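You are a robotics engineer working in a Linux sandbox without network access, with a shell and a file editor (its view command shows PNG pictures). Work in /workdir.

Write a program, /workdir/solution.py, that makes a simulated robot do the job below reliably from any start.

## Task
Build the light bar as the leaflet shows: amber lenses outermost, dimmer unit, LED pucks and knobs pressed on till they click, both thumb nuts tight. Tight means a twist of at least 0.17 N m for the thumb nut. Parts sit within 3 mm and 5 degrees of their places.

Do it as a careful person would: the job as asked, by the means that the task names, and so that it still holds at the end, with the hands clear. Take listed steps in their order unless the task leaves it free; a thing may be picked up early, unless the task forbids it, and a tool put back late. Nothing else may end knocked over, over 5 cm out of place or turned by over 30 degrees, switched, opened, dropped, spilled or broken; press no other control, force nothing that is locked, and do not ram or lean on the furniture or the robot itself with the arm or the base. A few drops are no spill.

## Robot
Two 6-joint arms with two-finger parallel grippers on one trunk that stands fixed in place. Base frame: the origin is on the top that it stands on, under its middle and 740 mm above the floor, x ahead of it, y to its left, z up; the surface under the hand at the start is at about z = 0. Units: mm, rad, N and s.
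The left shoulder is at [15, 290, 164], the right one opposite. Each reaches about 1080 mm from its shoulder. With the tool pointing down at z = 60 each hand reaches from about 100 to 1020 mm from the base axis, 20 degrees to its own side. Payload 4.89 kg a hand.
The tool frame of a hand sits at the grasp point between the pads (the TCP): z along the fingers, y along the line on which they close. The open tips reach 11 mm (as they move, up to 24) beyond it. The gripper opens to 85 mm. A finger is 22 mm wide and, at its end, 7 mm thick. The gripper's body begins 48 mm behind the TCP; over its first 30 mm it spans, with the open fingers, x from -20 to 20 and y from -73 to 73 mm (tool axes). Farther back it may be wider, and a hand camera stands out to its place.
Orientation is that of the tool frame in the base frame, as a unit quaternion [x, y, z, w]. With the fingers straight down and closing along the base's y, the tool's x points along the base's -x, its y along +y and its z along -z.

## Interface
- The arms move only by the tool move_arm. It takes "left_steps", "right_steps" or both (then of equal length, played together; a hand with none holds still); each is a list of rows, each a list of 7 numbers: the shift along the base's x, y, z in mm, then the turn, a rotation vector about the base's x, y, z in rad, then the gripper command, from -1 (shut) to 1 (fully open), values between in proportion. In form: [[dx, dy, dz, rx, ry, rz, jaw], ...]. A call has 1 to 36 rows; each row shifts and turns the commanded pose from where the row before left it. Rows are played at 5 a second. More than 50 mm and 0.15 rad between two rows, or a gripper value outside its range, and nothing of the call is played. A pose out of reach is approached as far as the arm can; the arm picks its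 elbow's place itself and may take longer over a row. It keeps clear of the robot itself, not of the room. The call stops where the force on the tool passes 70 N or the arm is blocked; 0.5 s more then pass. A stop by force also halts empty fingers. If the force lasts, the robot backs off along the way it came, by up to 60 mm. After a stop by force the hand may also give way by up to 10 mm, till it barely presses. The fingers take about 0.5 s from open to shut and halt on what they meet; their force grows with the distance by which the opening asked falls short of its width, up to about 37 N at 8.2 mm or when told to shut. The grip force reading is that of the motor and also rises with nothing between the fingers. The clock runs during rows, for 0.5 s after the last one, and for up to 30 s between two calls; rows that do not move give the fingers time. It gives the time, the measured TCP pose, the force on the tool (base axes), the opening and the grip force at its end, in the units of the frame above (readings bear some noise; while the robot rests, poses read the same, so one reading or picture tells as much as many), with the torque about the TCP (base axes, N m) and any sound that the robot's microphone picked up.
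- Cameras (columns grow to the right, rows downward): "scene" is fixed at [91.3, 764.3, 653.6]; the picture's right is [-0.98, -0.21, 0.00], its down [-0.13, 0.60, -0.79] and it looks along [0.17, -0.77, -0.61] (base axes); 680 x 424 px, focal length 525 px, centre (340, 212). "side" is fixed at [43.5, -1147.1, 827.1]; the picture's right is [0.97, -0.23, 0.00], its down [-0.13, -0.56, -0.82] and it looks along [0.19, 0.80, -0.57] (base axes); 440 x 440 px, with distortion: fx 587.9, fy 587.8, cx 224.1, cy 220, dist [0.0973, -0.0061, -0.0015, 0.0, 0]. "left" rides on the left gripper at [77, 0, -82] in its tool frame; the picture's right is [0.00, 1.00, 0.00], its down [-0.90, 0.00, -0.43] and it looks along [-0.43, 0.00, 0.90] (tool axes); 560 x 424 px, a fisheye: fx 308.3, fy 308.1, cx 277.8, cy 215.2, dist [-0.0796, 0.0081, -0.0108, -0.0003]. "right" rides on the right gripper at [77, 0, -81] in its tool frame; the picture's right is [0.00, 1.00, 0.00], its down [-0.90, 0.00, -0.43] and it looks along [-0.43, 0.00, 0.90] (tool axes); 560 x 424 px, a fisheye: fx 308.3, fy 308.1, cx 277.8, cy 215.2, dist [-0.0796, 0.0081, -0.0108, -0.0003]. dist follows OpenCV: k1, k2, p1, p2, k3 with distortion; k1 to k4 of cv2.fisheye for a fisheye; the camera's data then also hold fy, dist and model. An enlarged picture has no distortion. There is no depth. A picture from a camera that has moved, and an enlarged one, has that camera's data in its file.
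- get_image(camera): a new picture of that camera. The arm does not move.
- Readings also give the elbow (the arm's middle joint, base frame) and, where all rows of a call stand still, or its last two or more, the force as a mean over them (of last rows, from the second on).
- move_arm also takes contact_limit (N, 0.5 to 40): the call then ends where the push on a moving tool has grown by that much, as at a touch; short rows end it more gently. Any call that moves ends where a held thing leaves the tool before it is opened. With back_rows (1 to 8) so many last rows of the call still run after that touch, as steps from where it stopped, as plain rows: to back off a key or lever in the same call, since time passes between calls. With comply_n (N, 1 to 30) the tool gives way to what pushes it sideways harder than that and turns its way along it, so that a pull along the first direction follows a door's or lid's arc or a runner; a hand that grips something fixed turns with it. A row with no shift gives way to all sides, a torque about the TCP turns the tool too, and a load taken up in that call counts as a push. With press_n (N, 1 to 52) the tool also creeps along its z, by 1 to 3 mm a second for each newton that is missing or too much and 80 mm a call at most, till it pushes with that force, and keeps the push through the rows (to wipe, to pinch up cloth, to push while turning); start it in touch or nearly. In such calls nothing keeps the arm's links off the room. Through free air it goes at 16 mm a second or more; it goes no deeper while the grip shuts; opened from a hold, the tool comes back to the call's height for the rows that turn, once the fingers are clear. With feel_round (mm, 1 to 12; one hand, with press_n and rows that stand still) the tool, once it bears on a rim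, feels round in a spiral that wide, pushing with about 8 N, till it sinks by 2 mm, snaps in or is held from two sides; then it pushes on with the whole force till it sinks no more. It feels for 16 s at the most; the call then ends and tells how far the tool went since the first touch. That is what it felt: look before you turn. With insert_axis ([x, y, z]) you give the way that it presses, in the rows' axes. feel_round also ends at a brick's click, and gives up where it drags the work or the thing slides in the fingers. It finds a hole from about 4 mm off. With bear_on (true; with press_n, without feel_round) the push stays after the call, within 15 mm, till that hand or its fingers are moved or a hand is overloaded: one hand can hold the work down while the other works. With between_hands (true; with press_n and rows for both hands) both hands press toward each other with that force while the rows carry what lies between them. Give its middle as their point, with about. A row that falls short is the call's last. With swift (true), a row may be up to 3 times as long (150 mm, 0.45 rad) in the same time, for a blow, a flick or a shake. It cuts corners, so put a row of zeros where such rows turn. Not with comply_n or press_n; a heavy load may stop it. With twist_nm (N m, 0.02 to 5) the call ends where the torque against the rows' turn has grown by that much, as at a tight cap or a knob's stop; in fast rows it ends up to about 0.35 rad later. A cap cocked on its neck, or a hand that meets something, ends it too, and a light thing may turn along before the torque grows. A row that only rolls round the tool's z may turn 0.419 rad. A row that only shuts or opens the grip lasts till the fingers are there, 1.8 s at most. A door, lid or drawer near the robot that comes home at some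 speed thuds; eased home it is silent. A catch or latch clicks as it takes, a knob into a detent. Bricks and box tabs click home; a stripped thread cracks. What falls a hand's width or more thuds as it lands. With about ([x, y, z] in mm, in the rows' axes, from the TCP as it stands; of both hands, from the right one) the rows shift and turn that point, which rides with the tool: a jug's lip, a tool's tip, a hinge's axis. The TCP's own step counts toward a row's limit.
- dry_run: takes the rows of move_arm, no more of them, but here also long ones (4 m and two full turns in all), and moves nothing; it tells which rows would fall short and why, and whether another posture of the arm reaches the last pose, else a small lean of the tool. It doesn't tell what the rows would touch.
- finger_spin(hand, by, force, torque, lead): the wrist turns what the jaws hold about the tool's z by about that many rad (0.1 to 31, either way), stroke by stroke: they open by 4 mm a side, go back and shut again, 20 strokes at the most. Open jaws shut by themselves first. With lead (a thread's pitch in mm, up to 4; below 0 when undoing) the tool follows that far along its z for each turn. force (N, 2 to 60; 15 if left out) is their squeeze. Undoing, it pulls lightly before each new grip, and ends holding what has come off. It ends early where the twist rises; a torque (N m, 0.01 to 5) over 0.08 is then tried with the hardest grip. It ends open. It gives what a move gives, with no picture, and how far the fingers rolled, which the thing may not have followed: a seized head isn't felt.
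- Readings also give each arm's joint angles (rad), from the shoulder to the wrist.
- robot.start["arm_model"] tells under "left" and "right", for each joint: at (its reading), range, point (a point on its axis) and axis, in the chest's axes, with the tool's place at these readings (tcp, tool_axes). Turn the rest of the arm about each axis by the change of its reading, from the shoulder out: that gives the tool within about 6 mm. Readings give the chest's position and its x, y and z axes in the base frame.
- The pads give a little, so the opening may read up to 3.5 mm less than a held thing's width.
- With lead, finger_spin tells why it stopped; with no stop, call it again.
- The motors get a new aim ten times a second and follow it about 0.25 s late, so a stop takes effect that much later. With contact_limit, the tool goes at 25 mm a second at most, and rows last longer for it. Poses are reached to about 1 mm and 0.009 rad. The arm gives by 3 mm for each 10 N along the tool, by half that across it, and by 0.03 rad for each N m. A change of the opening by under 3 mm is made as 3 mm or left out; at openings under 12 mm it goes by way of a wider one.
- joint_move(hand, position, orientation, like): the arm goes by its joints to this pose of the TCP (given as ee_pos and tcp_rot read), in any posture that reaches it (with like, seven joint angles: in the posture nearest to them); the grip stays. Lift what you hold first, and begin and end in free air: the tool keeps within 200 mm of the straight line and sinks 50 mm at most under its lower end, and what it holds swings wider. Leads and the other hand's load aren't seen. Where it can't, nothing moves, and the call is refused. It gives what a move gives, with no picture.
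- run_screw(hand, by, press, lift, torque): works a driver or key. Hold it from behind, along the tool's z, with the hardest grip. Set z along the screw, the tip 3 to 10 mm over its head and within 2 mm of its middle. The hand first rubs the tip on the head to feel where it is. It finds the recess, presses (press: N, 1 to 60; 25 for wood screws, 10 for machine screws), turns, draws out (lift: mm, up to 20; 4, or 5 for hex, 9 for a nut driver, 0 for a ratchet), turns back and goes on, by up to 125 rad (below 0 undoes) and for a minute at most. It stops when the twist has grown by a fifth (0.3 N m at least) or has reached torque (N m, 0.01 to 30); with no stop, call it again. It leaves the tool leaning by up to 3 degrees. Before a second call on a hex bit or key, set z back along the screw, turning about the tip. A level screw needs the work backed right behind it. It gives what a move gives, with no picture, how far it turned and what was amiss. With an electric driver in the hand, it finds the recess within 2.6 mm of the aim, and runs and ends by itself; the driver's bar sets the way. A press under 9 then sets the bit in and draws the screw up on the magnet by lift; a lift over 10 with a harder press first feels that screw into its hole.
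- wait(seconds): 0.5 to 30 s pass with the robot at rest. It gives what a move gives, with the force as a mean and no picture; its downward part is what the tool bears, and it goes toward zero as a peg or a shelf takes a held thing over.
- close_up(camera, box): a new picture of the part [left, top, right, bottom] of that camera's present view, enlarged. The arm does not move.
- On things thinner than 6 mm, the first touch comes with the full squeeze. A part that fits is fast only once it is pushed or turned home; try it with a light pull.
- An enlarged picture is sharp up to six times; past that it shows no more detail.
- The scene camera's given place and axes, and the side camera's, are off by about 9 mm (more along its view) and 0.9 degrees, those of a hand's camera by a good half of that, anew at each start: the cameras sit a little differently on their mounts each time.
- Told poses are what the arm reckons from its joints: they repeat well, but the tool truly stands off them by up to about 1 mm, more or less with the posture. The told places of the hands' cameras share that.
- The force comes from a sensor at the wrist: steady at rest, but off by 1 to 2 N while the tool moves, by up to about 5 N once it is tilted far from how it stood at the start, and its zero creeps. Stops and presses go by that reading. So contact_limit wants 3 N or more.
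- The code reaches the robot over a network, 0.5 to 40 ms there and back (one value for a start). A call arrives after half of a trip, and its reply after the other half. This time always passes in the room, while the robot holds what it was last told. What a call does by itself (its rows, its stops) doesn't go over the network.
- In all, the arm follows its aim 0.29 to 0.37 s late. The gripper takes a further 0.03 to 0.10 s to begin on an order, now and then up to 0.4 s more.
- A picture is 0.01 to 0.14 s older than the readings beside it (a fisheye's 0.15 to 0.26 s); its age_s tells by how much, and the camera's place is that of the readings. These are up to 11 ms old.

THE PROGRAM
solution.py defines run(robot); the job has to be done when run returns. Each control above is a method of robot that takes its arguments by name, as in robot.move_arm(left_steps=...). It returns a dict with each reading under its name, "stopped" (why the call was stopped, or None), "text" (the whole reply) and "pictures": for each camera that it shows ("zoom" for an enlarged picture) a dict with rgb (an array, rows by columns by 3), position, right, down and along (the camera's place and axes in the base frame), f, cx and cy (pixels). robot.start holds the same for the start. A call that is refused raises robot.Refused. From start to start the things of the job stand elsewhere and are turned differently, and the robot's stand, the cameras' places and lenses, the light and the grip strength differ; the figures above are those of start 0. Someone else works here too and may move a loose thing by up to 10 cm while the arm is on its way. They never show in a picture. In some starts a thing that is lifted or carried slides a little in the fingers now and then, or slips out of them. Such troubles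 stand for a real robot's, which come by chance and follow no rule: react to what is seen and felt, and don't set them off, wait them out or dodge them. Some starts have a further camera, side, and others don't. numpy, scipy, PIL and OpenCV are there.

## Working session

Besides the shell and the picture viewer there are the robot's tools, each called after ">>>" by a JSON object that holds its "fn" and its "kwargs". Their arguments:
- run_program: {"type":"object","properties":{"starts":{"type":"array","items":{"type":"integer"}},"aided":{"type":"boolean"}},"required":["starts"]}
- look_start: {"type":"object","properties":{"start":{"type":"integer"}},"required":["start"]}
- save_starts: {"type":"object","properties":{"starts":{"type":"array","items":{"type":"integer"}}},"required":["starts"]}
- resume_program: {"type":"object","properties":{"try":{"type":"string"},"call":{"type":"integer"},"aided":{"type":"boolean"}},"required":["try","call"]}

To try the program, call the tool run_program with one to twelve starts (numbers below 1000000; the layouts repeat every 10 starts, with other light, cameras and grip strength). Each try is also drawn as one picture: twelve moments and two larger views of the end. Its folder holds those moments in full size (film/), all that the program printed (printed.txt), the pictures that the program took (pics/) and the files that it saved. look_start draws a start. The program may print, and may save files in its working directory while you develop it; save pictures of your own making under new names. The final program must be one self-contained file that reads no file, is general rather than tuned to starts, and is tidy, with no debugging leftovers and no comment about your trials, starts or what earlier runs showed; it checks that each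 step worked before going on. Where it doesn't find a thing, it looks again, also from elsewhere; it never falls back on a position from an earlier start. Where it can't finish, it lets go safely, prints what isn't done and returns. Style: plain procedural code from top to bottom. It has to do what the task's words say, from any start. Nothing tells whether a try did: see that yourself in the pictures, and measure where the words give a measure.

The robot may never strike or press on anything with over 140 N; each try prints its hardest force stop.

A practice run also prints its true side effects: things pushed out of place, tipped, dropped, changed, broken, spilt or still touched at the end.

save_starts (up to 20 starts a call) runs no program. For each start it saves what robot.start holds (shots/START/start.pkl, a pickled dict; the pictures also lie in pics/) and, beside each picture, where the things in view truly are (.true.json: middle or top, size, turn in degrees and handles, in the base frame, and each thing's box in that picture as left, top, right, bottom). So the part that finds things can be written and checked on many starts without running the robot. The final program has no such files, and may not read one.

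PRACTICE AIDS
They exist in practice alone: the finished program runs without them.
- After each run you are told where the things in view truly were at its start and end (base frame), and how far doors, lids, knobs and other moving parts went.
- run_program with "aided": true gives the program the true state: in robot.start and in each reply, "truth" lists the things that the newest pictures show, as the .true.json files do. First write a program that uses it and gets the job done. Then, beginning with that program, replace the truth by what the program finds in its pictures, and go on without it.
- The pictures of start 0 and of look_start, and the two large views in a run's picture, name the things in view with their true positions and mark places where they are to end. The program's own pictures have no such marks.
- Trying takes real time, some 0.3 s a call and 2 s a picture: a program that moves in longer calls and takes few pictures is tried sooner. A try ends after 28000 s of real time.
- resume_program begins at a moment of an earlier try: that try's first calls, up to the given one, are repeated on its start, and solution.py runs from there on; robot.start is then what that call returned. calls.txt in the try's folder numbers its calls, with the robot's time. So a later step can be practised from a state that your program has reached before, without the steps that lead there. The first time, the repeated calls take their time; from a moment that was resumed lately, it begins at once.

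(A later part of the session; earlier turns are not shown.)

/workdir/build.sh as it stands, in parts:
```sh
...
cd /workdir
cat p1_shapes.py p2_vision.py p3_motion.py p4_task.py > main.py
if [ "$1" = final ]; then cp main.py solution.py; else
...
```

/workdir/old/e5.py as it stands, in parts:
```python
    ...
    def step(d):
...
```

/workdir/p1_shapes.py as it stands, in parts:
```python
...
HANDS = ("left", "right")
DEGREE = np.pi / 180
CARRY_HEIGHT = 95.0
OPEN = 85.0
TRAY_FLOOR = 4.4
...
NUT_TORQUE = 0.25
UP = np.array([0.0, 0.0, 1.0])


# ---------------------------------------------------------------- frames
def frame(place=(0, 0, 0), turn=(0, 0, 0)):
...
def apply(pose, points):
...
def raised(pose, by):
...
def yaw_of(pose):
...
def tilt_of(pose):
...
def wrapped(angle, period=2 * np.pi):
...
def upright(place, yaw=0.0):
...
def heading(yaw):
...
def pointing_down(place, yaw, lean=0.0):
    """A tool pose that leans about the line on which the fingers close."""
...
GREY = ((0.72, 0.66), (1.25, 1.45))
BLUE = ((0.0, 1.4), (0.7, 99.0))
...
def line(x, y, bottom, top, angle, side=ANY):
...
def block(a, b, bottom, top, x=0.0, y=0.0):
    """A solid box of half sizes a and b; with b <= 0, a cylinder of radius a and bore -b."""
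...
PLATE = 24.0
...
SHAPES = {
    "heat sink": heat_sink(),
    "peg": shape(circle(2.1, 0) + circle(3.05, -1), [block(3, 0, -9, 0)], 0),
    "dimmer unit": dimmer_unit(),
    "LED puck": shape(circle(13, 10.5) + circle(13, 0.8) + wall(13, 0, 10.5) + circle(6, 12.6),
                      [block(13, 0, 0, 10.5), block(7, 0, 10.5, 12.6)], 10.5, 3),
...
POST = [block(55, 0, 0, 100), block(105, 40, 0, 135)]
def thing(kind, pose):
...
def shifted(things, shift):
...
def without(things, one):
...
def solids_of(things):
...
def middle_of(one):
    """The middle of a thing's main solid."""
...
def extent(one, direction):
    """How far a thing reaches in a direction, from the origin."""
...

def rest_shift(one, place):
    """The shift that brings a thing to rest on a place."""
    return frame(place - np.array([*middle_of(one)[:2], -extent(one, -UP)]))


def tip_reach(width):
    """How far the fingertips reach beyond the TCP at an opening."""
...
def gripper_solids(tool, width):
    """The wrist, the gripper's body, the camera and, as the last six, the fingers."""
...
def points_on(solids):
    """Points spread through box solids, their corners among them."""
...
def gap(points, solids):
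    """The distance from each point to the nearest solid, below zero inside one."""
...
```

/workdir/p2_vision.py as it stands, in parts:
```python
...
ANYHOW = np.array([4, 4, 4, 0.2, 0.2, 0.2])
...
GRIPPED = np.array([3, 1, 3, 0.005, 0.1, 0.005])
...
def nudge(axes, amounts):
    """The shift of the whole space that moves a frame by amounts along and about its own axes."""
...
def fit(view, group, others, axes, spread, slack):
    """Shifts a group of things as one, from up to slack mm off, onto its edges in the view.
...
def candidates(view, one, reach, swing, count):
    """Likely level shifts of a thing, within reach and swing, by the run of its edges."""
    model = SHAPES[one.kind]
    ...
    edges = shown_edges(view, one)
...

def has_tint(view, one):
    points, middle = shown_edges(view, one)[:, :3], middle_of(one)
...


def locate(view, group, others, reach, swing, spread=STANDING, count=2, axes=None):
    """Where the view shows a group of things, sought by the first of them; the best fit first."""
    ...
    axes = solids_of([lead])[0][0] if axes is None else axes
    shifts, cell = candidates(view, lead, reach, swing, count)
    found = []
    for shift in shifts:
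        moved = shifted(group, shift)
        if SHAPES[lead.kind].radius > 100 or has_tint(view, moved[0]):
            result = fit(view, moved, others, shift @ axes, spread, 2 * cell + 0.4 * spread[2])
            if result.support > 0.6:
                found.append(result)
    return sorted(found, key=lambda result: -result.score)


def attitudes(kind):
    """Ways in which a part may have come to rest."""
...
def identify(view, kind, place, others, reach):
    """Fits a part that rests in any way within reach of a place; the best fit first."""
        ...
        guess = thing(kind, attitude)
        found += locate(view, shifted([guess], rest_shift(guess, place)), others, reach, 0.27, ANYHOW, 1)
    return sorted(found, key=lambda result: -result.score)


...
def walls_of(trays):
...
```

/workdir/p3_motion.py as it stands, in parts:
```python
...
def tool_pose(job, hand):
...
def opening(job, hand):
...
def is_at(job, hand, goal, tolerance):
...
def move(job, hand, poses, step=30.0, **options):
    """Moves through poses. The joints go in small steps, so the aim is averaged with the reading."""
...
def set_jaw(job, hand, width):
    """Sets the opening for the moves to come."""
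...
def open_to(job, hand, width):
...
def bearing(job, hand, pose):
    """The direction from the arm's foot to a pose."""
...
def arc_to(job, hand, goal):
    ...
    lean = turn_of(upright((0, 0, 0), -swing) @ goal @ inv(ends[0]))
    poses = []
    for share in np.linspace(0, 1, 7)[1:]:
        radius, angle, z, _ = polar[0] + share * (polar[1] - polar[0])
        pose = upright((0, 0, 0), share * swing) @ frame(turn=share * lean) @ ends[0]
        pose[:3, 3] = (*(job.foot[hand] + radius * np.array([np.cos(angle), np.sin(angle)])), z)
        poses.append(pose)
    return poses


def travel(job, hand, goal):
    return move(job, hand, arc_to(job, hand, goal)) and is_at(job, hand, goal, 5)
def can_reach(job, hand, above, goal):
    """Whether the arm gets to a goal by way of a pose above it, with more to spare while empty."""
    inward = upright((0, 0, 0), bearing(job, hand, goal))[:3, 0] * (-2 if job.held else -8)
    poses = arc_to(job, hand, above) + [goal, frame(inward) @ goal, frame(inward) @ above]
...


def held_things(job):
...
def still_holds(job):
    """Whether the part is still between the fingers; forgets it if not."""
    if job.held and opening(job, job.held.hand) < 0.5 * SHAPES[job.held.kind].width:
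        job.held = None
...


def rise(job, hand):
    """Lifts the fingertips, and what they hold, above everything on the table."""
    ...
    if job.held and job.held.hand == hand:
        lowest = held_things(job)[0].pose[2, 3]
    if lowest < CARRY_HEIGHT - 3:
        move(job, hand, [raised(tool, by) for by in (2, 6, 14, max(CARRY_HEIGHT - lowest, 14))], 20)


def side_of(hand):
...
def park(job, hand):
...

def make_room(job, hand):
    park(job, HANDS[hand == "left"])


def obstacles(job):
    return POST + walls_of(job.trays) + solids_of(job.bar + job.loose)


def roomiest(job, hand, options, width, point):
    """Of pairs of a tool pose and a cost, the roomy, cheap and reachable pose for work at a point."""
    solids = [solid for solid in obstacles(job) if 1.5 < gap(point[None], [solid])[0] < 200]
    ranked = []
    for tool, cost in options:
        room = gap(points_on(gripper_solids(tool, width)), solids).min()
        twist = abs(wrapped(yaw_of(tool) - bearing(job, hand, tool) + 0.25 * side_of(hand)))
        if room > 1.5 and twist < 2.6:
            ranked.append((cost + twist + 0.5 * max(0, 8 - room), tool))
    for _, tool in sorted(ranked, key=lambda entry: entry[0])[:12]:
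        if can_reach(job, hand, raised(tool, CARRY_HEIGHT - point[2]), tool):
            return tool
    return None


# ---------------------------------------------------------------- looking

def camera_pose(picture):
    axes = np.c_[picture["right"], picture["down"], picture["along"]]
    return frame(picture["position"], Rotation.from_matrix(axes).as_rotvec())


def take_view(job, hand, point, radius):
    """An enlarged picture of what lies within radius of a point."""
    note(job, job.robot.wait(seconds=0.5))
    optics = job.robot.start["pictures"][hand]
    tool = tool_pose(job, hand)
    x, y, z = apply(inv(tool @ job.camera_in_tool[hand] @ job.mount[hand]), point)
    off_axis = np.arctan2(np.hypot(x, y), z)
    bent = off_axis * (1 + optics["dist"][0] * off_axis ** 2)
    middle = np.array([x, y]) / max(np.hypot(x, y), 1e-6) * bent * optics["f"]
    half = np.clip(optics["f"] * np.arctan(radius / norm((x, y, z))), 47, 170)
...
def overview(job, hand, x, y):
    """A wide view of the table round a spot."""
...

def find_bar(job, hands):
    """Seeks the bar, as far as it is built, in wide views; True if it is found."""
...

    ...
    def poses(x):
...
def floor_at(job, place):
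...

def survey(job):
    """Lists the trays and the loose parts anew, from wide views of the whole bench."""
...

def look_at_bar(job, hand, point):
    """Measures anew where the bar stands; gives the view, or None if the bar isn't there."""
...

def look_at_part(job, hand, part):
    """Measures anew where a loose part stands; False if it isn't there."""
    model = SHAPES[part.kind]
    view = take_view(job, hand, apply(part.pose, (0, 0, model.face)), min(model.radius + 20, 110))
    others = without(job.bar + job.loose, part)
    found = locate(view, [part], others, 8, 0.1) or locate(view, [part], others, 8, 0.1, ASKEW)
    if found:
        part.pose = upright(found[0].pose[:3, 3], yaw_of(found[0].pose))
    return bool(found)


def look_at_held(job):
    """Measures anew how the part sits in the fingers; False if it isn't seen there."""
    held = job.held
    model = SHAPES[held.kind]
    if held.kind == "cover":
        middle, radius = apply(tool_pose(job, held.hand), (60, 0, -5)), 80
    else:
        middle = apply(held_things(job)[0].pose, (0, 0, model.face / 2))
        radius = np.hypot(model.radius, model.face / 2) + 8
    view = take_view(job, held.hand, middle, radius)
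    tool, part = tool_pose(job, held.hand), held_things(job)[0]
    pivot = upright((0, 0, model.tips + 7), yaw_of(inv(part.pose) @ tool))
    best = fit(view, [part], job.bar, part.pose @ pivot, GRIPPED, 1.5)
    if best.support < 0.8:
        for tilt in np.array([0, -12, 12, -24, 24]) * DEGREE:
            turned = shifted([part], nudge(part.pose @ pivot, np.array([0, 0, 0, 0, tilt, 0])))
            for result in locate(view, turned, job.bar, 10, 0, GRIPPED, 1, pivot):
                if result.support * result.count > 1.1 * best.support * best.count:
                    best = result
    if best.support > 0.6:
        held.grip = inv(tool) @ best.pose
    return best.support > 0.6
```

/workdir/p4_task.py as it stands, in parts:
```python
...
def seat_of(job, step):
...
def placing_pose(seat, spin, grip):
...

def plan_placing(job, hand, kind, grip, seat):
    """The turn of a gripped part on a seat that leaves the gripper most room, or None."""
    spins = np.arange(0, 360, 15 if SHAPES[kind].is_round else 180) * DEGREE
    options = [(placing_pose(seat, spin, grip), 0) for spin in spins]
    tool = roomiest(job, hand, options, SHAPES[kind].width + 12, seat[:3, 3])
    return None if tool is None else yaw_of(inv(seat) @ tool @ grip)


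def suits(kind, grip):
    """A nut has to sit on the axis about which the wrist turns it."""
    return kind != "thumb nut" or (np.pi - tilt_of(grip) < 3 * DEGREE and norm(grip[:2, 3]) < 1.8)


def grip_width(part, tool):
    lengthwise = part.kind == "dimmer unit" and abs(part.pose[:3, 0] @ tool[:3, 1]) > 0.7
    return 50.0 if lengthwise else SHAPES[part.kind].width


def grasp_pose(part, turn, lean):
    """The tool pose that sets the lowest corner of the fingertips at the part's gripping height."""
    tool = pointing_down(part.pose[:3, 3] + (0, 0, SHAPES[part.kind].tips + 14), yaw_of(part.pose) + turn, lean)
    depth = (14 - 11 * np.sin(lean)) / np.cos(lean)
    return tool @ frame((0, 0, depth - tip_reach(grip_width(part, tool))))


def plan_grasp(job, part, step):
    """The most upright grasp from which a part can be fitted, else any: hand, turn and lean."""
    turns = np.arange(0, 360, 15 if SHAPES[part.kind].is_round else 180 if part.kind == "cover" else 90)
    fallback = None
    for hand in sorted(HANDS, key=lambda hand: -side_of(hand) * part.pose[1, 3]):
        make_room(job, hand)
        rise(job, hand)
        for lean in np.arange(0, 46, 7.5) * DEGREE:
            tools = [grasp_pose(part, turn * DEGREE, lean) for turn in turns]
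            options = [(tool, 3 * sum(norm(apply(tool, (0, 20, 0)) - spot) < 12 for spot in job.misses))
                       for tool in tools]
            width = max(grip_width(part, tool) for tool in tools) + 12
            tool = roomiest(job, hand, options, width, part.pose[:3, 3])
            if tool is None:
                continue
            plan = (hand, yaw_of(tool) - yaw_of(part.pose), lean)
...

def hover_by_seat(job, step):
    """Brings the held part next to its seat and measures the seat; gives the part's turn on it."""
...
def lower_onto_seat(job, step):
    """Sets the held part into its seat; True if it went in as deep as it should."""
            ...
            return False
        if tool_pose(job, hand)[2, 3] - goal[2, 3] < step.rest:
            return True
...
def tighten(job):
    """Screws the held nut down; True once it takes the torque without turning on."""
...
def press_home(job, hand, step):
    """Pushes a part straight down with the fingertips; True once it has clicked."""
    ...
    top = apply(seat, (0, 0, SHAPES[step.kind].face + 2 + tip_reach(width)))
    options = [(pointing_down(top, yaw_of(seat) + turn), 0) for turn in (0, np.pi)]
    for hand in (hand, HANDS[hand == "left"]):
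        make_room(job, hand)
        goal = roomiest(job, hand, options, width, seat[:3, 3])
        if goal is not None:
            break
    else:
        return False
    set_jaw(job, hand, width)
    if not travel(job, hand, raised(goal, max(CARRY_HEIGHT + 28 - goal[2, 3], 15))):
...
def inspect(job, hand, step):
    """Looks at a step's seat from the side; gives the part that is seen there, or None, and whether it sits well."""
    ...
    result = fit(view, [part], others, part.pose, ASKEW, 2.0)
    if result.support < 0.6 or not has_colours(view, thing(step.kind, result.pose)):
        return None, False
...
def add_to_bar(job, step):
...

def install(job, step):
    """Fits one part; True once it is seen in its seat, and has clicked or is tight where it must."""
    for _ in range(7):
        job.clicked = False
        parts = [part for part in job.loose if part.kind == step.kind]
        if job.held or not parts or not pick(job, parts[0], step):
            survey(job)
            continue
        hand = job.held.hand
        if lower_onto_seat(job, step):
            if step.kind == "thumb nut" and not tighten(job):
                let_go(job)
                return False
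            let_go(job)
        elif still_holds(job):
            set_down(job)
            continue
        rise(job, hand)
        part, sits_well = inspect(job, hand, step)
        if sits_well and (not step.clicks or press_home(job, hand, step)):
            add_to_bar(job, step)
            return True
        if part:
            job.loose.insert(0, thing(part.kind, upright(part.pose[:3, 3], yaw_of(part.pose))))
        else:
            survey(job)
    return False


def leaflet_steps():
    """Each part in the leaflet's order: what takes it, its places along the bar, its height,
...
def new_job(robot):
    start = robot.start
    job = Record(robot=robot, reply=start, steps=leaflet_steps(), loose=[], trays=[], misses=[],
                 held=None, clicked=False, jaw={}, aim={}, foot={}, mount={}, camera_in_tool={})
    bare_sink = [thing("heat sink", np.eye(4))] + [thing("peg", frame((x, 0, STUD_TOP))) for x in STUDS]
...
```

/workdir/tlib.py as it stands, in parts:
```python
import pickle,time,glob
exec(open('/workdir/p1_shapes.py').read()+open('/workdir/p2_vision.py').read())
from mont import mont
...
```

View /workdir/v/a.png

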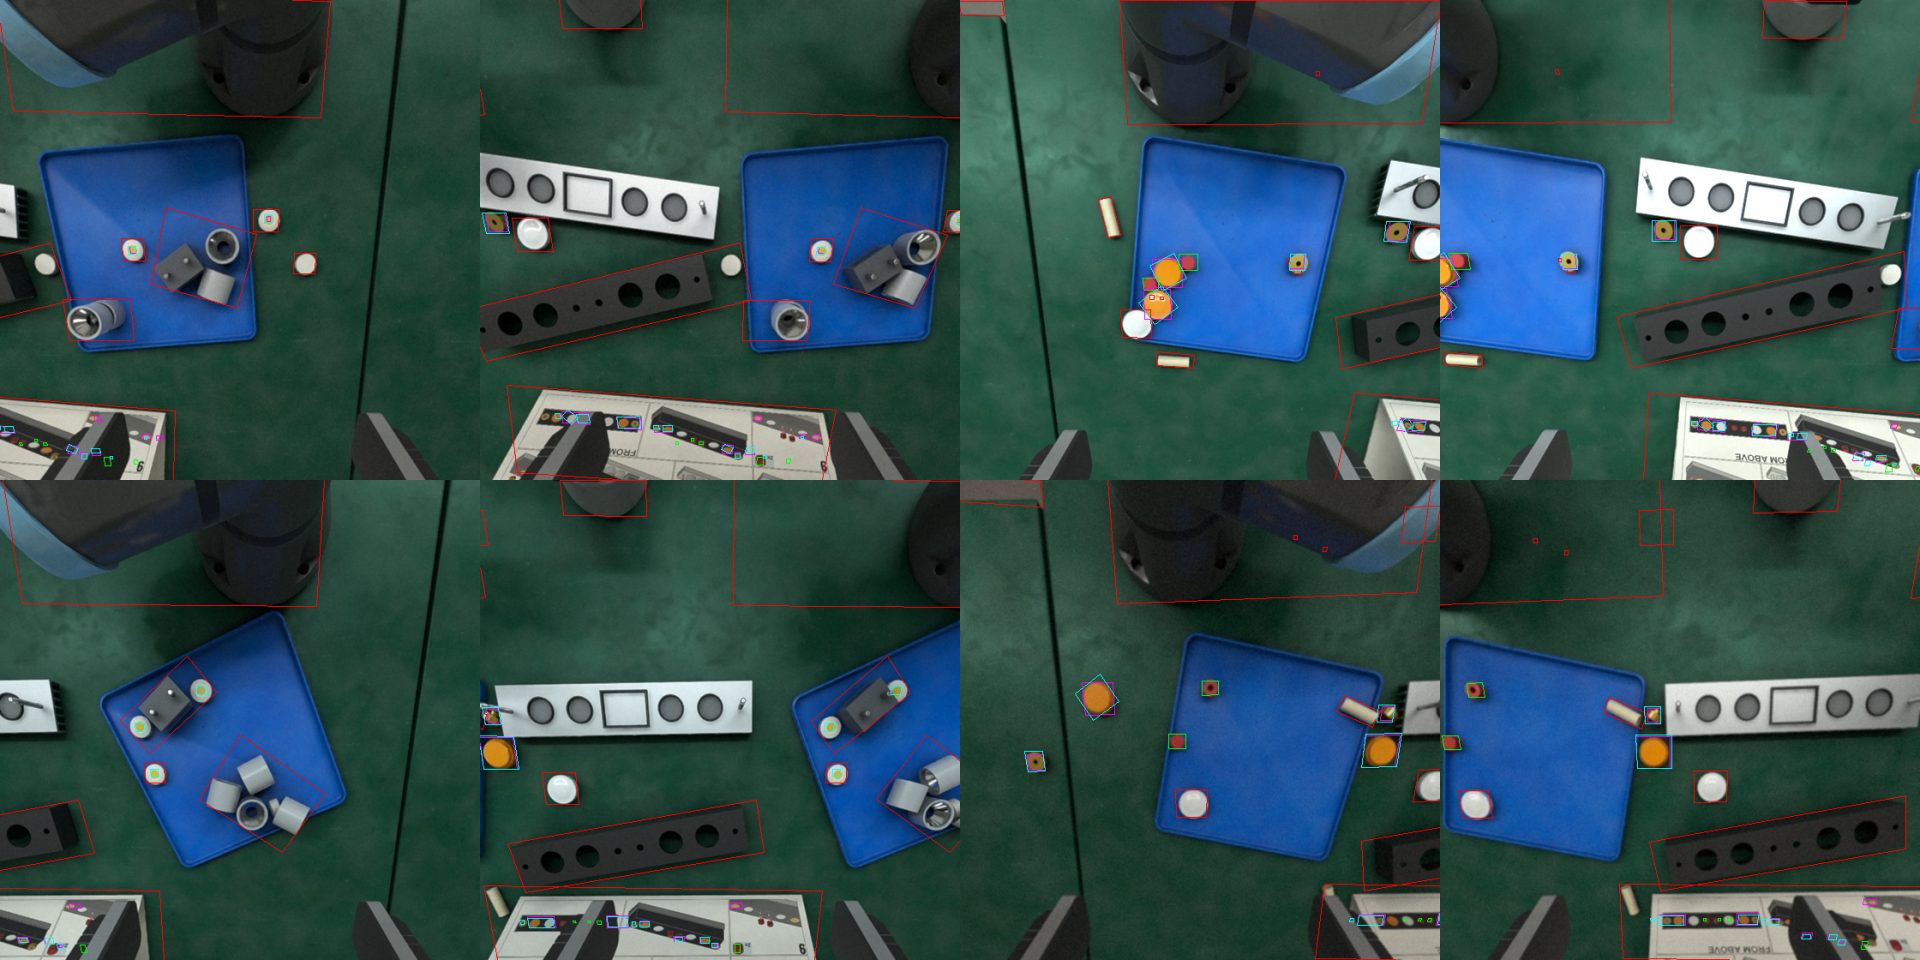

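```bash
cd /workdir && python3 - <<'E'
import re
def sub(path, old, new, count=1):
    s=open(path).read()
    assert old in s, (path, old[:60])
    open(path,'w').write(s.replace(old,new,count))

# ---- p1
sub('p1_shapes.py','''UP = np.array([0.0, 0.0, 1.0])
''','''UP = np.array([0.0, 0.0, 1.0])
YAWS = np.arange(0, 360, 15) * DEGREE
''')
sub('p1_shapes.py','''def rest_shift(one, place):
    """The shift that brings a thing to rest on a place."""
    return frame(place - np.array([*middle_of(one)[:2], -extent(one, -UP)]))
''','''def width_of(one, direction):
    return extent(one, direction) + extent(one, -direction)


def base_of(one):
    """The point under a thing's middle, level with its lowest point."""
    return np.array([*middle_of(one)[:2], -extent(one, -UP)])


def stands(one):
    return tilt_of(one.pose) < 8 * DEGREE
''')

# ---- p2
sub('p2_vision.py','''        found += locate(view, shifted([guess], rest_shift(guess, place)), others, reach, 0.27, ANYHOW, 1)
''','''        found += locate(view, shifted([guess], frame(place - base_of(guess))), others, reach, 0.27, ANYHOW, 1)
''')
sub('p2_vision.py','''    """Likely level shifts of a thing, within reach and swing, by the run of its edges."""''',
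'''    """Likely level shifts of a thing, within reach and swing, by the run of its edges; and their grain."""''')
sub('p2_vision.py','''    shifts, cell = candidates(view, lead, reach, swing, count)
    found = []
    for shift in shifts:
        moved = shifted(group, shift)
        if SHAPES[lead.kind].radius > 100 or has_tint(view, moved[0]):
            result = fit(view, moved, others, shift @ axes, spread, 2 * cell + 0.4 * spread[2])
            if result.support > 0.6:
                found.append(result)
    return sorted(found, key=lambda result: -result.score)
''','''    twins = [middle_of(one) for one in others if one.kind == lead.kind]
    shifts, cell = candidates(view, lead, reach, swing, count + len(twins))
    shifts = [shift for shift in shifts if all(norm(apply(shift, middle_of(lead)) - twin) > 10 for twin in twins)]
    found = []
    for shift in shifts[:count]:
        moved = shifted(group, shift)
        if SHAPES[lead.kind].radius > 100 or has_tint(view, moved[0]):
            found.append(fit(view, moved, others, shift @ axes, spread, 2 * cell + 0.4 * spread[2]))
    return best_first([result for result in found if result.support > 0.6])
''')
sub('p2_vision.py','''def locate(view,''','''def best_first(results):
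    return sorted(results, key=lambda result: -result.score)


def locate(view,''')
sub('p2_vision.py','''    return sorted(found, key=lambda result: -result.score)


def patches''','''    return best_first(found)


def patches''')
open('p2_vision.py','a').write('''
def backdrop_of(grey_patches):
    """Solids for the leaflet, which leans back from the front of its patch, and for the wall behind it."""
    for pose, (a, b, height) in grey_patches:
        if pose[0, 3] > 430 and b > 100:
            foot = pose @ frame((-a, 0, -height), (0, 35 * DEGREE, 0))
            return [(foot @ frame((100, 0, 160)), (100, min(b, 225), 160)), block(100, 900, 0, 330, foot[0, 3] + 290)]
    return []

''')

# ---- p3
sub('p3_motion.py','''    poses = []
    for share in np.linspace(0, 1, 7)[1:]:
        radius, angle, z, _ = polar[0] + share * (polar[1] - polar[0])
        pose = upright((0, 0, 0), share * swing) @ frame(turn=share * lean) @ ends[0]
        pose[:3, 3] = (*(job.foot[hand] + radius * np.array([np.cos(angle), np.sin(angle)])), z)
        poses.append(pose)
    return poses
''','''    poses = []
    for share in np.linspace(0, 1, 7)[1:-1]:
        radius, angle, z, _ = polar[0] + share * (polar[1] - polar[0])
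        pose = upright((0, 0, 0), share * swing) @ frame(turn=share * lean) @ ends[0]
        pose[:3, 3] = np.array([*job.foot[hand], z]) + radius * heading(angle)
        while gap(points_on(gripper_solids(pose, OPEN)), job.backdrop).min() < 10:
            pose = raised(pose, 20)
        poses.append(pose)
    return poses + [goal]
''')
sub('p3_motion.py','''    inward = upright((0, 0, 0), bearing(job, hand, goal))[:3, 0] * (-2 if job.held else -8)''',
'''    inward = heading(bearing(job, hand, goal)) * (-2 if job.held else -8)''')
sub('p3_motion.py','0.5 * SHAPES[job.held.kind].width','0.5 * job.held.width')
sub('p3_motion.py','''        lowest = held_things(job)[0].pose[2, 3]
''','''        lowest = base_of(held_things(job)[0])[2]
''')
s=open('p3_motion.py').read()
a=s.index('def make_room'); b=s.index('# ---------------------------------------------------------------- looking')
s=s[:a]+'''def make_room(job, hand):
    """Readies a hand for travel, with the other one out of its way."""
    rise(job, hand)
    park(job, HANDS[hand == "left"])


def nearest_first(point):
    return sorted(HANDS, key=lambda hand: -side_of(hand) * point[1])


def obstacles(job):
    return POST + job.backdrop + walls_of(job.trays) + solids_of(job.bar + job.loose)


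def forearm_height(job, hand, tool):
    """The height of the forearm's end, which dips as the tool points away from the arm's foot."""
    wrist = tool @ frame((0, 0, -242))
    skew = np.arcsin(min(133 / norm(wrist[:2, 3] - job.foot[hand]), 1))
    outward = heading(bearing(job, hand, wrist) + side_of(hand) * skew)
    return wrist[2, 3] - 100 * np.sin(np.arctan2(outward @ tool[:3, 2], -tool[2, 2]))


def roomiest(job, hand, options, point):
    """Of options, each a tool pose, an opening and a cost, the best reachable one for work at a point."""
    solids = [solid for solid in obstacles(job) if 1.5 < gap(point[None], [solid])[0] < 300]
    ranked = []
    for option in options:
        twist = abs(wrapped(yaw_of(option.tool) - bearing(job, hand, option.tool) + 0.25 * side_of(hand)))
        if twist < 2.6 and forearm_height(job, hand, option.tool) > 128:
            room = gap(points_on(gripper_solids(option.tool, option.width)), solids).min()
            if room > 1.5:
                ranked.append(Record(**vars(option), hand=hand, rank=option.cost + twist + 0.5 * max(0, 8 - room)))
    for option in sorted(ranked, key=lambda option: option.rank)[:12]:
        if can_reach(job, hand, raised(option.tool, CARRY_HEIGHT - point[2]), option.tool):
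            return option
    return None


'''+s[b:]
s=s.replace('''    make_room(job, hand)
    rise(job, hand)
    if not job.held:''','''    make_room(job, hand)
    if not job.held:''')
s=s.replace('''def find_bar(job, hands):''','''def look_down_on(job, point, radius):
    """A view of a point from above, by whichever hand gets there; None if neither does."""
    options = [Record(tool=pointing_down(point + back * heading(yaw) + 1.7 * radius * UP, yaw), width=OPEN, cost=back / 50)
               for yaw in YAWS[::2] for back in (20, 60, 100)]
    for hand in nearest_first(point):
        make_room(job, hand)
        set_jaw(job, hand, OPEN)
        best = roomiest(job, hand, options, point)
        if best and travel(job, hand, best.tool):
            return take_view(job, hand, point, radius)
    return None


def find_bar(job, hands):''')
a=s.index('def survey'); b=s.index('def look_at_bar')
s=s[:a]+'''def loose_part(job, kind, pose):
    """A part at a measured pose, but no deeper than the floor; a sleeve is the same either way up."""
    if kind == "spacer sleeve" and pose[2, 2] < -0.5:
        pose = pose @ frame(SHAPES[kind].face * UP, (np.pi, 0, 0))
    base = base_of(thing(kind, pose))
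    return thing(kind, raised(pose, max(floor_at(job, base) - base[2], 0)))


def is_missing(job, kind):
    return sum(part.kind == kind for part in job.loose) < sum(step.kind == kind for step in job.steps)


def seek(job, kind, views):
    """Looks closely where a fallen part may lie: at patches of its tint, then along the bar; True if it is found."""
    model = SHAPES[kind]
    known = job.bar + job.loose
    solids = POST + job.backdrop + solids_of(known)
    spots = sorted(patches(views, model.tint, solids), key=lambda patch: -min(patch[1][:2]))
    places = [(pose[:2, 3], [floor_at(job, pose[:3, 3])])
              for pose, (a, b, _) in spots if min(a, b) > 3 and max(a, b) < model.radius + 60][:8]
    levels = sorted({0, PLATE, min(max(extent(one, UP) for one in job.bar[3:] or job.bar), PLATE + 44)})
    places += [(apply(job.bar[0].pose, (x, 0, 0))[:2], levels) for x in (28, -28, 84, -84, 140, -140)]
    bulky = [solid for solid in solids if solid[1][0] > 5 and kind != "cover"]
    for place, levels in places:
        view = look_down_on(job, np.array([*place, np.mean(levels)]), model.radius + 55)
        found = [identify(view, kind, np.array([*place, level]), known, 45) for level in levels if view]
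        for result in best_first(sum(found, [])):
            part = loose_part(job, kind, result.pose)
            if result.support > 0.68 and gap(middle_of(part)[None], bulky)[0] > 1:
                job.loose.insert(0, part)
                return True
    return False


def survey(job):
    """Lists the trays and the loose parts anew, from wide views of the bench that differ each time."""
    dx, dy, _ = 50 * min(job.surveys, 1) * heading(2.4 * job.surveys)
    job.surveys += 1
    spots = [(hand, 300 + dx, (y + dy) * side_of(hand)) for hand in HANDS for y in (400, 130)]
    views = [overview(job, *spot) for spot in spots]
    job.trays = [(pose, size) for pose, size in patches(views, BLUE, []) if min(size[:2]) > 100]
    kinds = list(dict.fromkeys(step.kind for step in job.steps))
    found = []
    for view, (_, x, y) in zip(views, spots):
        for kind in kinds:
            guess = thing(kind, upright((x, y, 0 if kind == "cover" else TRAY_FLOOR), np.pi / 2))
            results = locate(view, [guess], job.bar, 240, np.pi / 2, count=10 if SHAPES[kind].is_round else 2)
            found += [(result.score, kind, result.pose) for result in results]
    job.loose = []
    for _, kind, pose in sorted(found, key=lambda entry: -entry[0]):
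        place = np.array([*pose[:2, 3], floor_at(job, pose[:3, 3])])
        taken = job.backdrop + solids_of(job.bar + job.loose + [one for one in job.not_there if one.kind == kind])
        if is_missing(job, kind) and gap(place[None] + 5 * UP, taken)[0] > 5:
            job.loose.append(thing(kind, upright(place, yaw_of(pose))))
    job.backdrop = job.backdrop or backdrop_of(patches(views, GREY, solids_of(job.bar + job.loose)))
    for kind in kinds:
        while is_missing(job, kind):
            if not seek(job, kind, views):
                break


'''+s[b:]
a=s.index('def look_at_part')
s=s[:a]+'''def look_at_part(job, hand, part):
    """Measures anew where and which way up a part lies; gives it so, or None if it isn't there."""
    model = SHAPES[part.kind]
    view = take_view(job, hand, middle_of(part), min(max(model.radius, model.face / 2) + 22, 110))
    others = job.bar + job.loose
    found = locate(view, [part], others, 8, 0.1) if stands(part) else []
    found = found or locate(view, [part], others, 8, 0.1, ANYHOW)
    rivals = [result for result in identify(view, part.kind, base_of(part), others, 12)
              if not found or result.score > found[0].score + 4 and result.pose[:3, 2] @ part.pose[:3, 2] < 0.98]
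    return loose_part(job, part.kind, (rivals + found)[0].pose) if rivals or found else None


def look_at_held(job):
    """Measures anew how the part sits in the fingers; False if it isn't seen there."""
    held = job.held
    model = SHAPES[held.kind]
    if held.kind == "cover":
        middle, radius = apply(tool_pose(job, held.hand), (60, 0, -5)), 80
    else:
        middle = apply(held_things(job)[0].pose, (0, 0, model.face / 2))
        radius = np.hypot(model.radius, model.face / 2) + 8
    view = take_view(job, held.hand, middle, radius)
    tool, part = tool_pose(job, held.hand), held_things(job)[0]
    pads = tool @ frame((tip_reach(held.width) - 7) * UP)
    best = fit(view, [part], job.bar, pads, GRIPPED, 1.5)
    if best.support < 0.8:
        for tilt in np.array([0, -12, 12, -24, 24]) * DEGREE:
            turned = shifted([part], nudge(pads, np.array([0, 0, 0, 0, tilt, 0])))
            for result in locate(view, turned, job.bar, 10, 0, GRIPPED, 1, pads):
                if result.score > best.score + 8:
                    best = result
    if best.support > 0.6:
        held.grip = inv(tool) @ best.pose
    return best.support > 0.6

'''
open('p3_motion.py','w').write(s)

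# ---- p4
s=open('p4_task.py').read()
a=s.index('def plan_placing'); b=s.index('def hover_by_seat')
s=s[:a]+'''def plan_placing(job, hand, kind, grip, seat):
    """The turn of a gripped part on a seat that leaves the gripper most room, or None."""
    width = width_of(thing(kind, grip), np.array([0, 1, 0])) + 12
    options = [Record(tool=placing_pose(seat, spin, grip), width=width, cost=0, spin=spin)
               for spin in (YAWS if SHAPES[kind].is_round else (0, np.pi))]
    best = roomiest(job, hand, options, seat[:3, 3])
    return best and best.spin


def upright_lean(grip):
    """The lean of the tool at which a gripped part is upright; held by its ends, it never is."""
    return np.arctan2(grip[0, 2], -grip[2, 2]) if abs(grip[1, 2]) < 0.7 else np.pi / 2


def resting_lean(grip):
    """The lean at which to set a gripped part down: upright if the tool can, else lying, else head down."""
    leans = wrapped(upright_lean(grip) + np.array([0, 90, -90, 180]) * DEGREE)
    return next(lean for lean in leans if -42 * DEGREE < lean < 66 * DEGREE)


def resting_tilt(grip):
    return tilt_of(pointing_down((0, 0, 0), 0, resting_lean(grip)) @ grip)


def suits(kind, grip):
    """Whether a part can be fitted as it is held. A nut has to sit on the axis about which the wrist turns."""
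    if kind == "thumb nut":
        return abs(upright_lean(grip)) < 3 * DEGREE and norm(grip[:2, 3]) < 1.8
    return -26 * DEGREE < upright_lean(grip) < 50 * DEGREE


def squared(kind, grip):
    """How a part sits once the pads have turned it square to them."""
    across = grip[1, :3]
    square = across * (1, 1, 0) if SHAPES[kind].is_round and abs(across[2]) < 0.7 else np.round(across)
    return grip @ nudge(SHAPES[kind].solids[0][0], np.r_[0, 0, 0, np.cross(square, across)])


def grasp_yaws(part):
    """The yaws at which the pads meet a part squarely."""
    x, y, z = part.pose[:3, :3].T
    if SHAPES[part.kind].is_round and norm(z[:2]) < np.sin(8 * DEGREE):
        return YAWS
    lines = (np.cross(UP, z), z) if SHAPES[part.kind].is_round else (y,) if part.kind == "cover" else (x, y)
    return [np.arctan2(-line[0], line[1]) + turn for line in lines if abs(line[2]) < 0.35 for turn in (0, np.pi)]


def grasp_pose(part, yaw, lean, lift, aside):
    """The tool pose that sets the lowest corner of the fingertips at the part's gripping height.

    On a fallen part, leaning fingertips stay short of its far side, which will rest on the table.
    """
    middle, base = middle_of(part), base_of(part)
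    across, forward = heading(yaw + np.pi / 2), -np.sign(lean) * heading(yaw)
    sine, cosine = abs(np.sin(lean)), np.cos(lean)
    depth = (14 - 11 * sine) / cosine
    tips = part.pose[2, 3] + SHAPES[part.kind].tips
    place = middle + aside * heading(yaw)
    place += across * ((extent(part, across) - extent(part, -across)) / 2 - across @ middle)
    if not stands(part):
        tips = max(middle[2] - max(9, 22 * sine), base[2] + 2)
        if sine > 0.45:
            place -= forward * max(forward @ place + depth * sine + 11 * cosine + 1.5 - extent(part, forward), 0)
    tool = pointing_down((*place[:2], tips + lift + 14), yaw, lean)
    return tool @ frame((depth - tip_reach(width_of(part, across))) * UP)


def grasp_options(job, part, lean):
    """Grasps at a lean. One costs more if it leaves the part unrighted, holds little of it or was blocked before."""
    pose, size = solids_of([part])[0]
    axis = apply(pose, np.linspace(-1, 1, 41)[:, None] * size[2] * UP)
    options = []
    for yaw in grasp_yaws(part):
        width = width_of(part, heading(yaw + np.pi / 2))
        for lift, aside in ((0, 0), (3, 0), (6, 0), (0, 6), (0, -6), (3, 6), (3, -6)):
            tool = grasp_pose(part, yaw, lean, lift, aside)
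            x, _, z = apply(inv(tool), axis).T
            bite = 2 * size[2] * np.mean((np.abs(x) < 11) & (z < tip_reach(width)))
            misses = sum(norm(apply(tool, (0, 20, 0)) - spot) < 12 for spot in job.misses)
            cost = (4 * resting_tilt(inv(tool) @ part.pose) + 0.5 * max(0, 8 - bite) + 3 * misses
                    + abs(lean) + 0.6 * (lift + abs(aside)))
            if bite > 2.5:
                options.append(Record(tool=tool, width=width + 12, cost=cost, yaw=yaw, style=(lean, lift, aside)))
    return options


def plan_grasp(job, part, step):
    """The most upright grasp from which a part can be fitted, else the best one for setting it down, or None."""
    others = []
    for hand in nearest_first(middle_of(part)):
        make_room(job, hand)
        for lean in np.r_[0:61:7.5, -30, -37.5] * DEGREE:
            grasp = roomiest(job, hand, grasp_options(job, part, lean), base_of(part))
            if grasp:
                grip = squared(part.kind, inv(grasp.tool) @ part.pose)
                if suits(part.kind, grip) and plan_placing(job, hand, part.kind, grip, seat_of(job, step)) is not None:
                    return grasp
                others.append(grasp)
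    return min(others, key=lambda grasp: grasp.rank, default=None)


# ---------------------------------------------------------------- handling a part

def close_on(job, part, grasp):
    """Lowers the open fingers round a part and shuts them; True if they hold something of its width."""
    hand = grasp.hand
    yaw = min(grasp_yaws(part), key=lambda yaw: abs(wrapped(yaw - grasp.yaw)))
    goal = grasp_pose(part, yaw, *grasp.style)
    above = raised(goal, tool_pose(job, hand)[2, 3] - goal[2, 3] - 4)
    if not move(job, hand, [above, goal], 2.5, contact_limit=4):
        if not is_at(job, hand, goal, 4):
            job.misses += list(apply(goal, [(0, 20, 0), (0, -20, 0)]))
            return False
        move(job, hand, [raised(tool_pose(job, hand), 2)])
    width = width_of(part, goal[:3, 1])
    if 0.85 * width - 4 < open_to(job, hand, 0) < width + 2:
        return True
    open_to(job, hand, grasp.width)
    return False


def pick(job, part, step):
    """Takes a loose part up to the carrying height, or brings the list up to date if it lies otherwise."""
    job.loose = without(job.loose, part)
    grasp = plan_grasp(job, part, step)
    if not grasp:
        return
    hand = grasp.hand
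    make_room(job, hand)
    set_jaw(job, hand, grasp.width)
    clear = extent(part, UP) + 10 - points_on(gripper_solids(grasp.tool, grasp.width - 12)[-6:])[:, 2].min()
    travel(job, hand, raised(grasp.tool, max(CARRY_HEIGHT - base_of(part)[2], clear)))
    move(job, hand, [raised(grasp.tool, clear)], 5, contact_limit=6)
    seen = look_at_part(job, hand, part)
    if not seen:
        job.not_there.append(part)
    elif seen.pose[:3, 2] @ part.pose[:3, 2] < 0.97 or stands(seen) != stands(part) or not len(grasp_yaws(seen)):
        job.loose.insert(0, seen)
    elif close_on(job, seen, grasp):
        grip = squared(part.kind, inv(tool_pose(job, hand)) @ seen.pose)
        job.held = Record(kind=part.kind, hand=hand, grip=grip, width=opening(job, hand))
    else:
        job.loose.append(seen)
    rise(job, hand)


def let_go(job):
    hand = job.held.hand
    open_to(job, hand, opening(job, hand) + 12)
    job.held = None
    rise(job, hand)


def free_spots(job, room):
    """Places on the bench with about so much room round them, those that both hands reach first."""
    places = np.stack(np.meshgrid(np.arange(230, 440, 15), np.arange(-600, 601, 15), [8]), -1).reshape(-1, 3)
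    places = places[gap(places, obstacles(job)) > 35]
    tall = POST + job.backdrop + solids_of(job.bar + job.loose)
    costs = norm(places[:, :2] - (380, 0), axis=1) + 10 * np.maximum(room - gap(places, tall), 0)
    return [np.array([x, y, floor_at(job, (x, y))]) for x, y, _ in places[np.argsort(costs)]]


def set_down(job):
    """Rests the held part on a free spot, as nearly upright as the grip allows, to be taken anew."""
    held = job.held
    hand = held.hand
    rise(job, hand)
    look_at_held(job)
    lying = resting_tilt(held.grip) > np.pi / 4
    for spot in free_spots(job, 120 if lying else 50)[:240:6]:
        options = []
        for yaw in YAWS:
            tool = pointing_down(spot, yaw, resting_lean(held.grip))
            tool = frame(spot - base_of(thing(held.kind, tool @ held.grip))) @ tool
            outline = apply(tool @ held.grip, SHAPES[held.kind].edges[:, :3]) * (1, 1, 0) + 8 * UP
            if gap(outline, obstacles(job)).min() > 10:
                radial = abs(np.cos(yaw - bearing(job, hand, tool)))
                options.append(Record(tool=tool, width=held.width + 12, cost=3 * lying * radial))
        best = roomiest(job, hand, options, spot)
        if best:
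            if (travel(job, hand, raised(best.tool, CARRY_HEIGHT - spot[2]))
                    and move(job, hand, [raised(best.tool, 8)], 5, contact_limit=6)):
                move(job, hand, [raised(best.tool, -6)], 1.0, contact_limit=4)
                if still_holds(job):
                    job.loose.insert(0, loose_part(job, held.kind, best.tool @ held.grip))
                    let_go(job)
            rise(job, hand)
            return


'''+s[b:]
s=s.replace('''        if tool_pose(job, hand)[2, 3] - goal[2, 3] < step.rest:''','''        if step.rest - 6 < tool_pose(job, hand)[2, 3] - goal[2, 3] < step.rest:''')
s=s.replace('''    options = [(pointing_down(top, yaw_of(seat) + turn), 0) for turn in (0, np.pi)]
    for hand in (hand, HANDS[hand == "left"]):
        make_room(job, hand)
        goal = roomiest(job, hand, options, width, seat[:3, 3])
        if goal is not None:
            break
    else:
        return False
''','''    options = [Record(tool=pointing_down(top, yaw_of(seat) + turn), width=width, cost=abs(np.sin(turn)))
               for turn in (YAWS if SHAPES[step.kind].is_round else (0, np.pi))]
    for hand in (hand, HANDS[hand == "left"]):
        make_room(job, hand)
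        best = roomiest(job, hand, options, seat[:3, 3])
        if best:
            break
    else:
        return False
    goal = best.tool
''')
s=s.replace('has_colours','has_tint')
a=s.index('def install'); b=s.index('def leaflet_steps')
s=s[:a]+'''def install(job, step):
    """Fits one part; True once it is seen in its seat, and has clicked or is tight where it must."""
    for _ in range(12):
        if not still_holds(job):
            if is_missing(job, step.kind):
                survey(job)
            for part in [part for part in job.loose if part.kind == step.kind][:1]:
                pick(job, part, step)
        job.clicked = False
        if not (still_holds(job) and lower_onto_seat(job, step)):
            if still_holds(job):
                set_down(job)
            continue
        hand = job.held.hand
        tight = step.kind != "thumb nut" or tighten(job)
        let_go(job)
        if not tight:
            return False
        part, sits_well = inspect(job, hand, step)
        if sits_well and (not step.clicks or press_home(job, hand, step)):
            add_to_bar(job, step)
            return True
        if part:
            job.loose.insert(0, part)
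    return False


'''+s[b:]
s=s.replace('''    job = Record(robot=robot, reply=start, steps=leaflet_steps(), loose=[], trays=[], misses=[],
                 held=None,''','''    job = Record(robot=robot, reply=start, steps=leaflet_steps(), loose=[], trays=[], backdrop=[], surveys=0,
                 not_there=[], misses=[], held=None,''')
open('p4_task.py','w').write(s)
E
grep -n "rest_shift\|\.count\|\.width\b" p*.py | head -30
```

```text
p3_motion.py:108:    if job.held and opening(job, job.held.hand) < 0.5 * job.held.width:
p3_motion.py:163:            room = gap(points_on(gripper_solids(option.tool, option.width)), solids).min()
p3_motion.py:378:    pads = tool @ frame((tip_reach(held.width) - 7) * UP)
p4_task.py:137:    open_to(job, hand, grasp.width)
p4_task.py:149:    set_jaw(job, hand, grasp.width)
p4_task.py:150:    clear = extent(part, UP) + 10 - points_on(gripper_solids(grasp.tool, grasp.width - 12)[-6:])[:, 2].min()
p4_task.py:197:                options.append(Record(tool=tool, width=held.width + 12, cost=3 * lying * radial))
```

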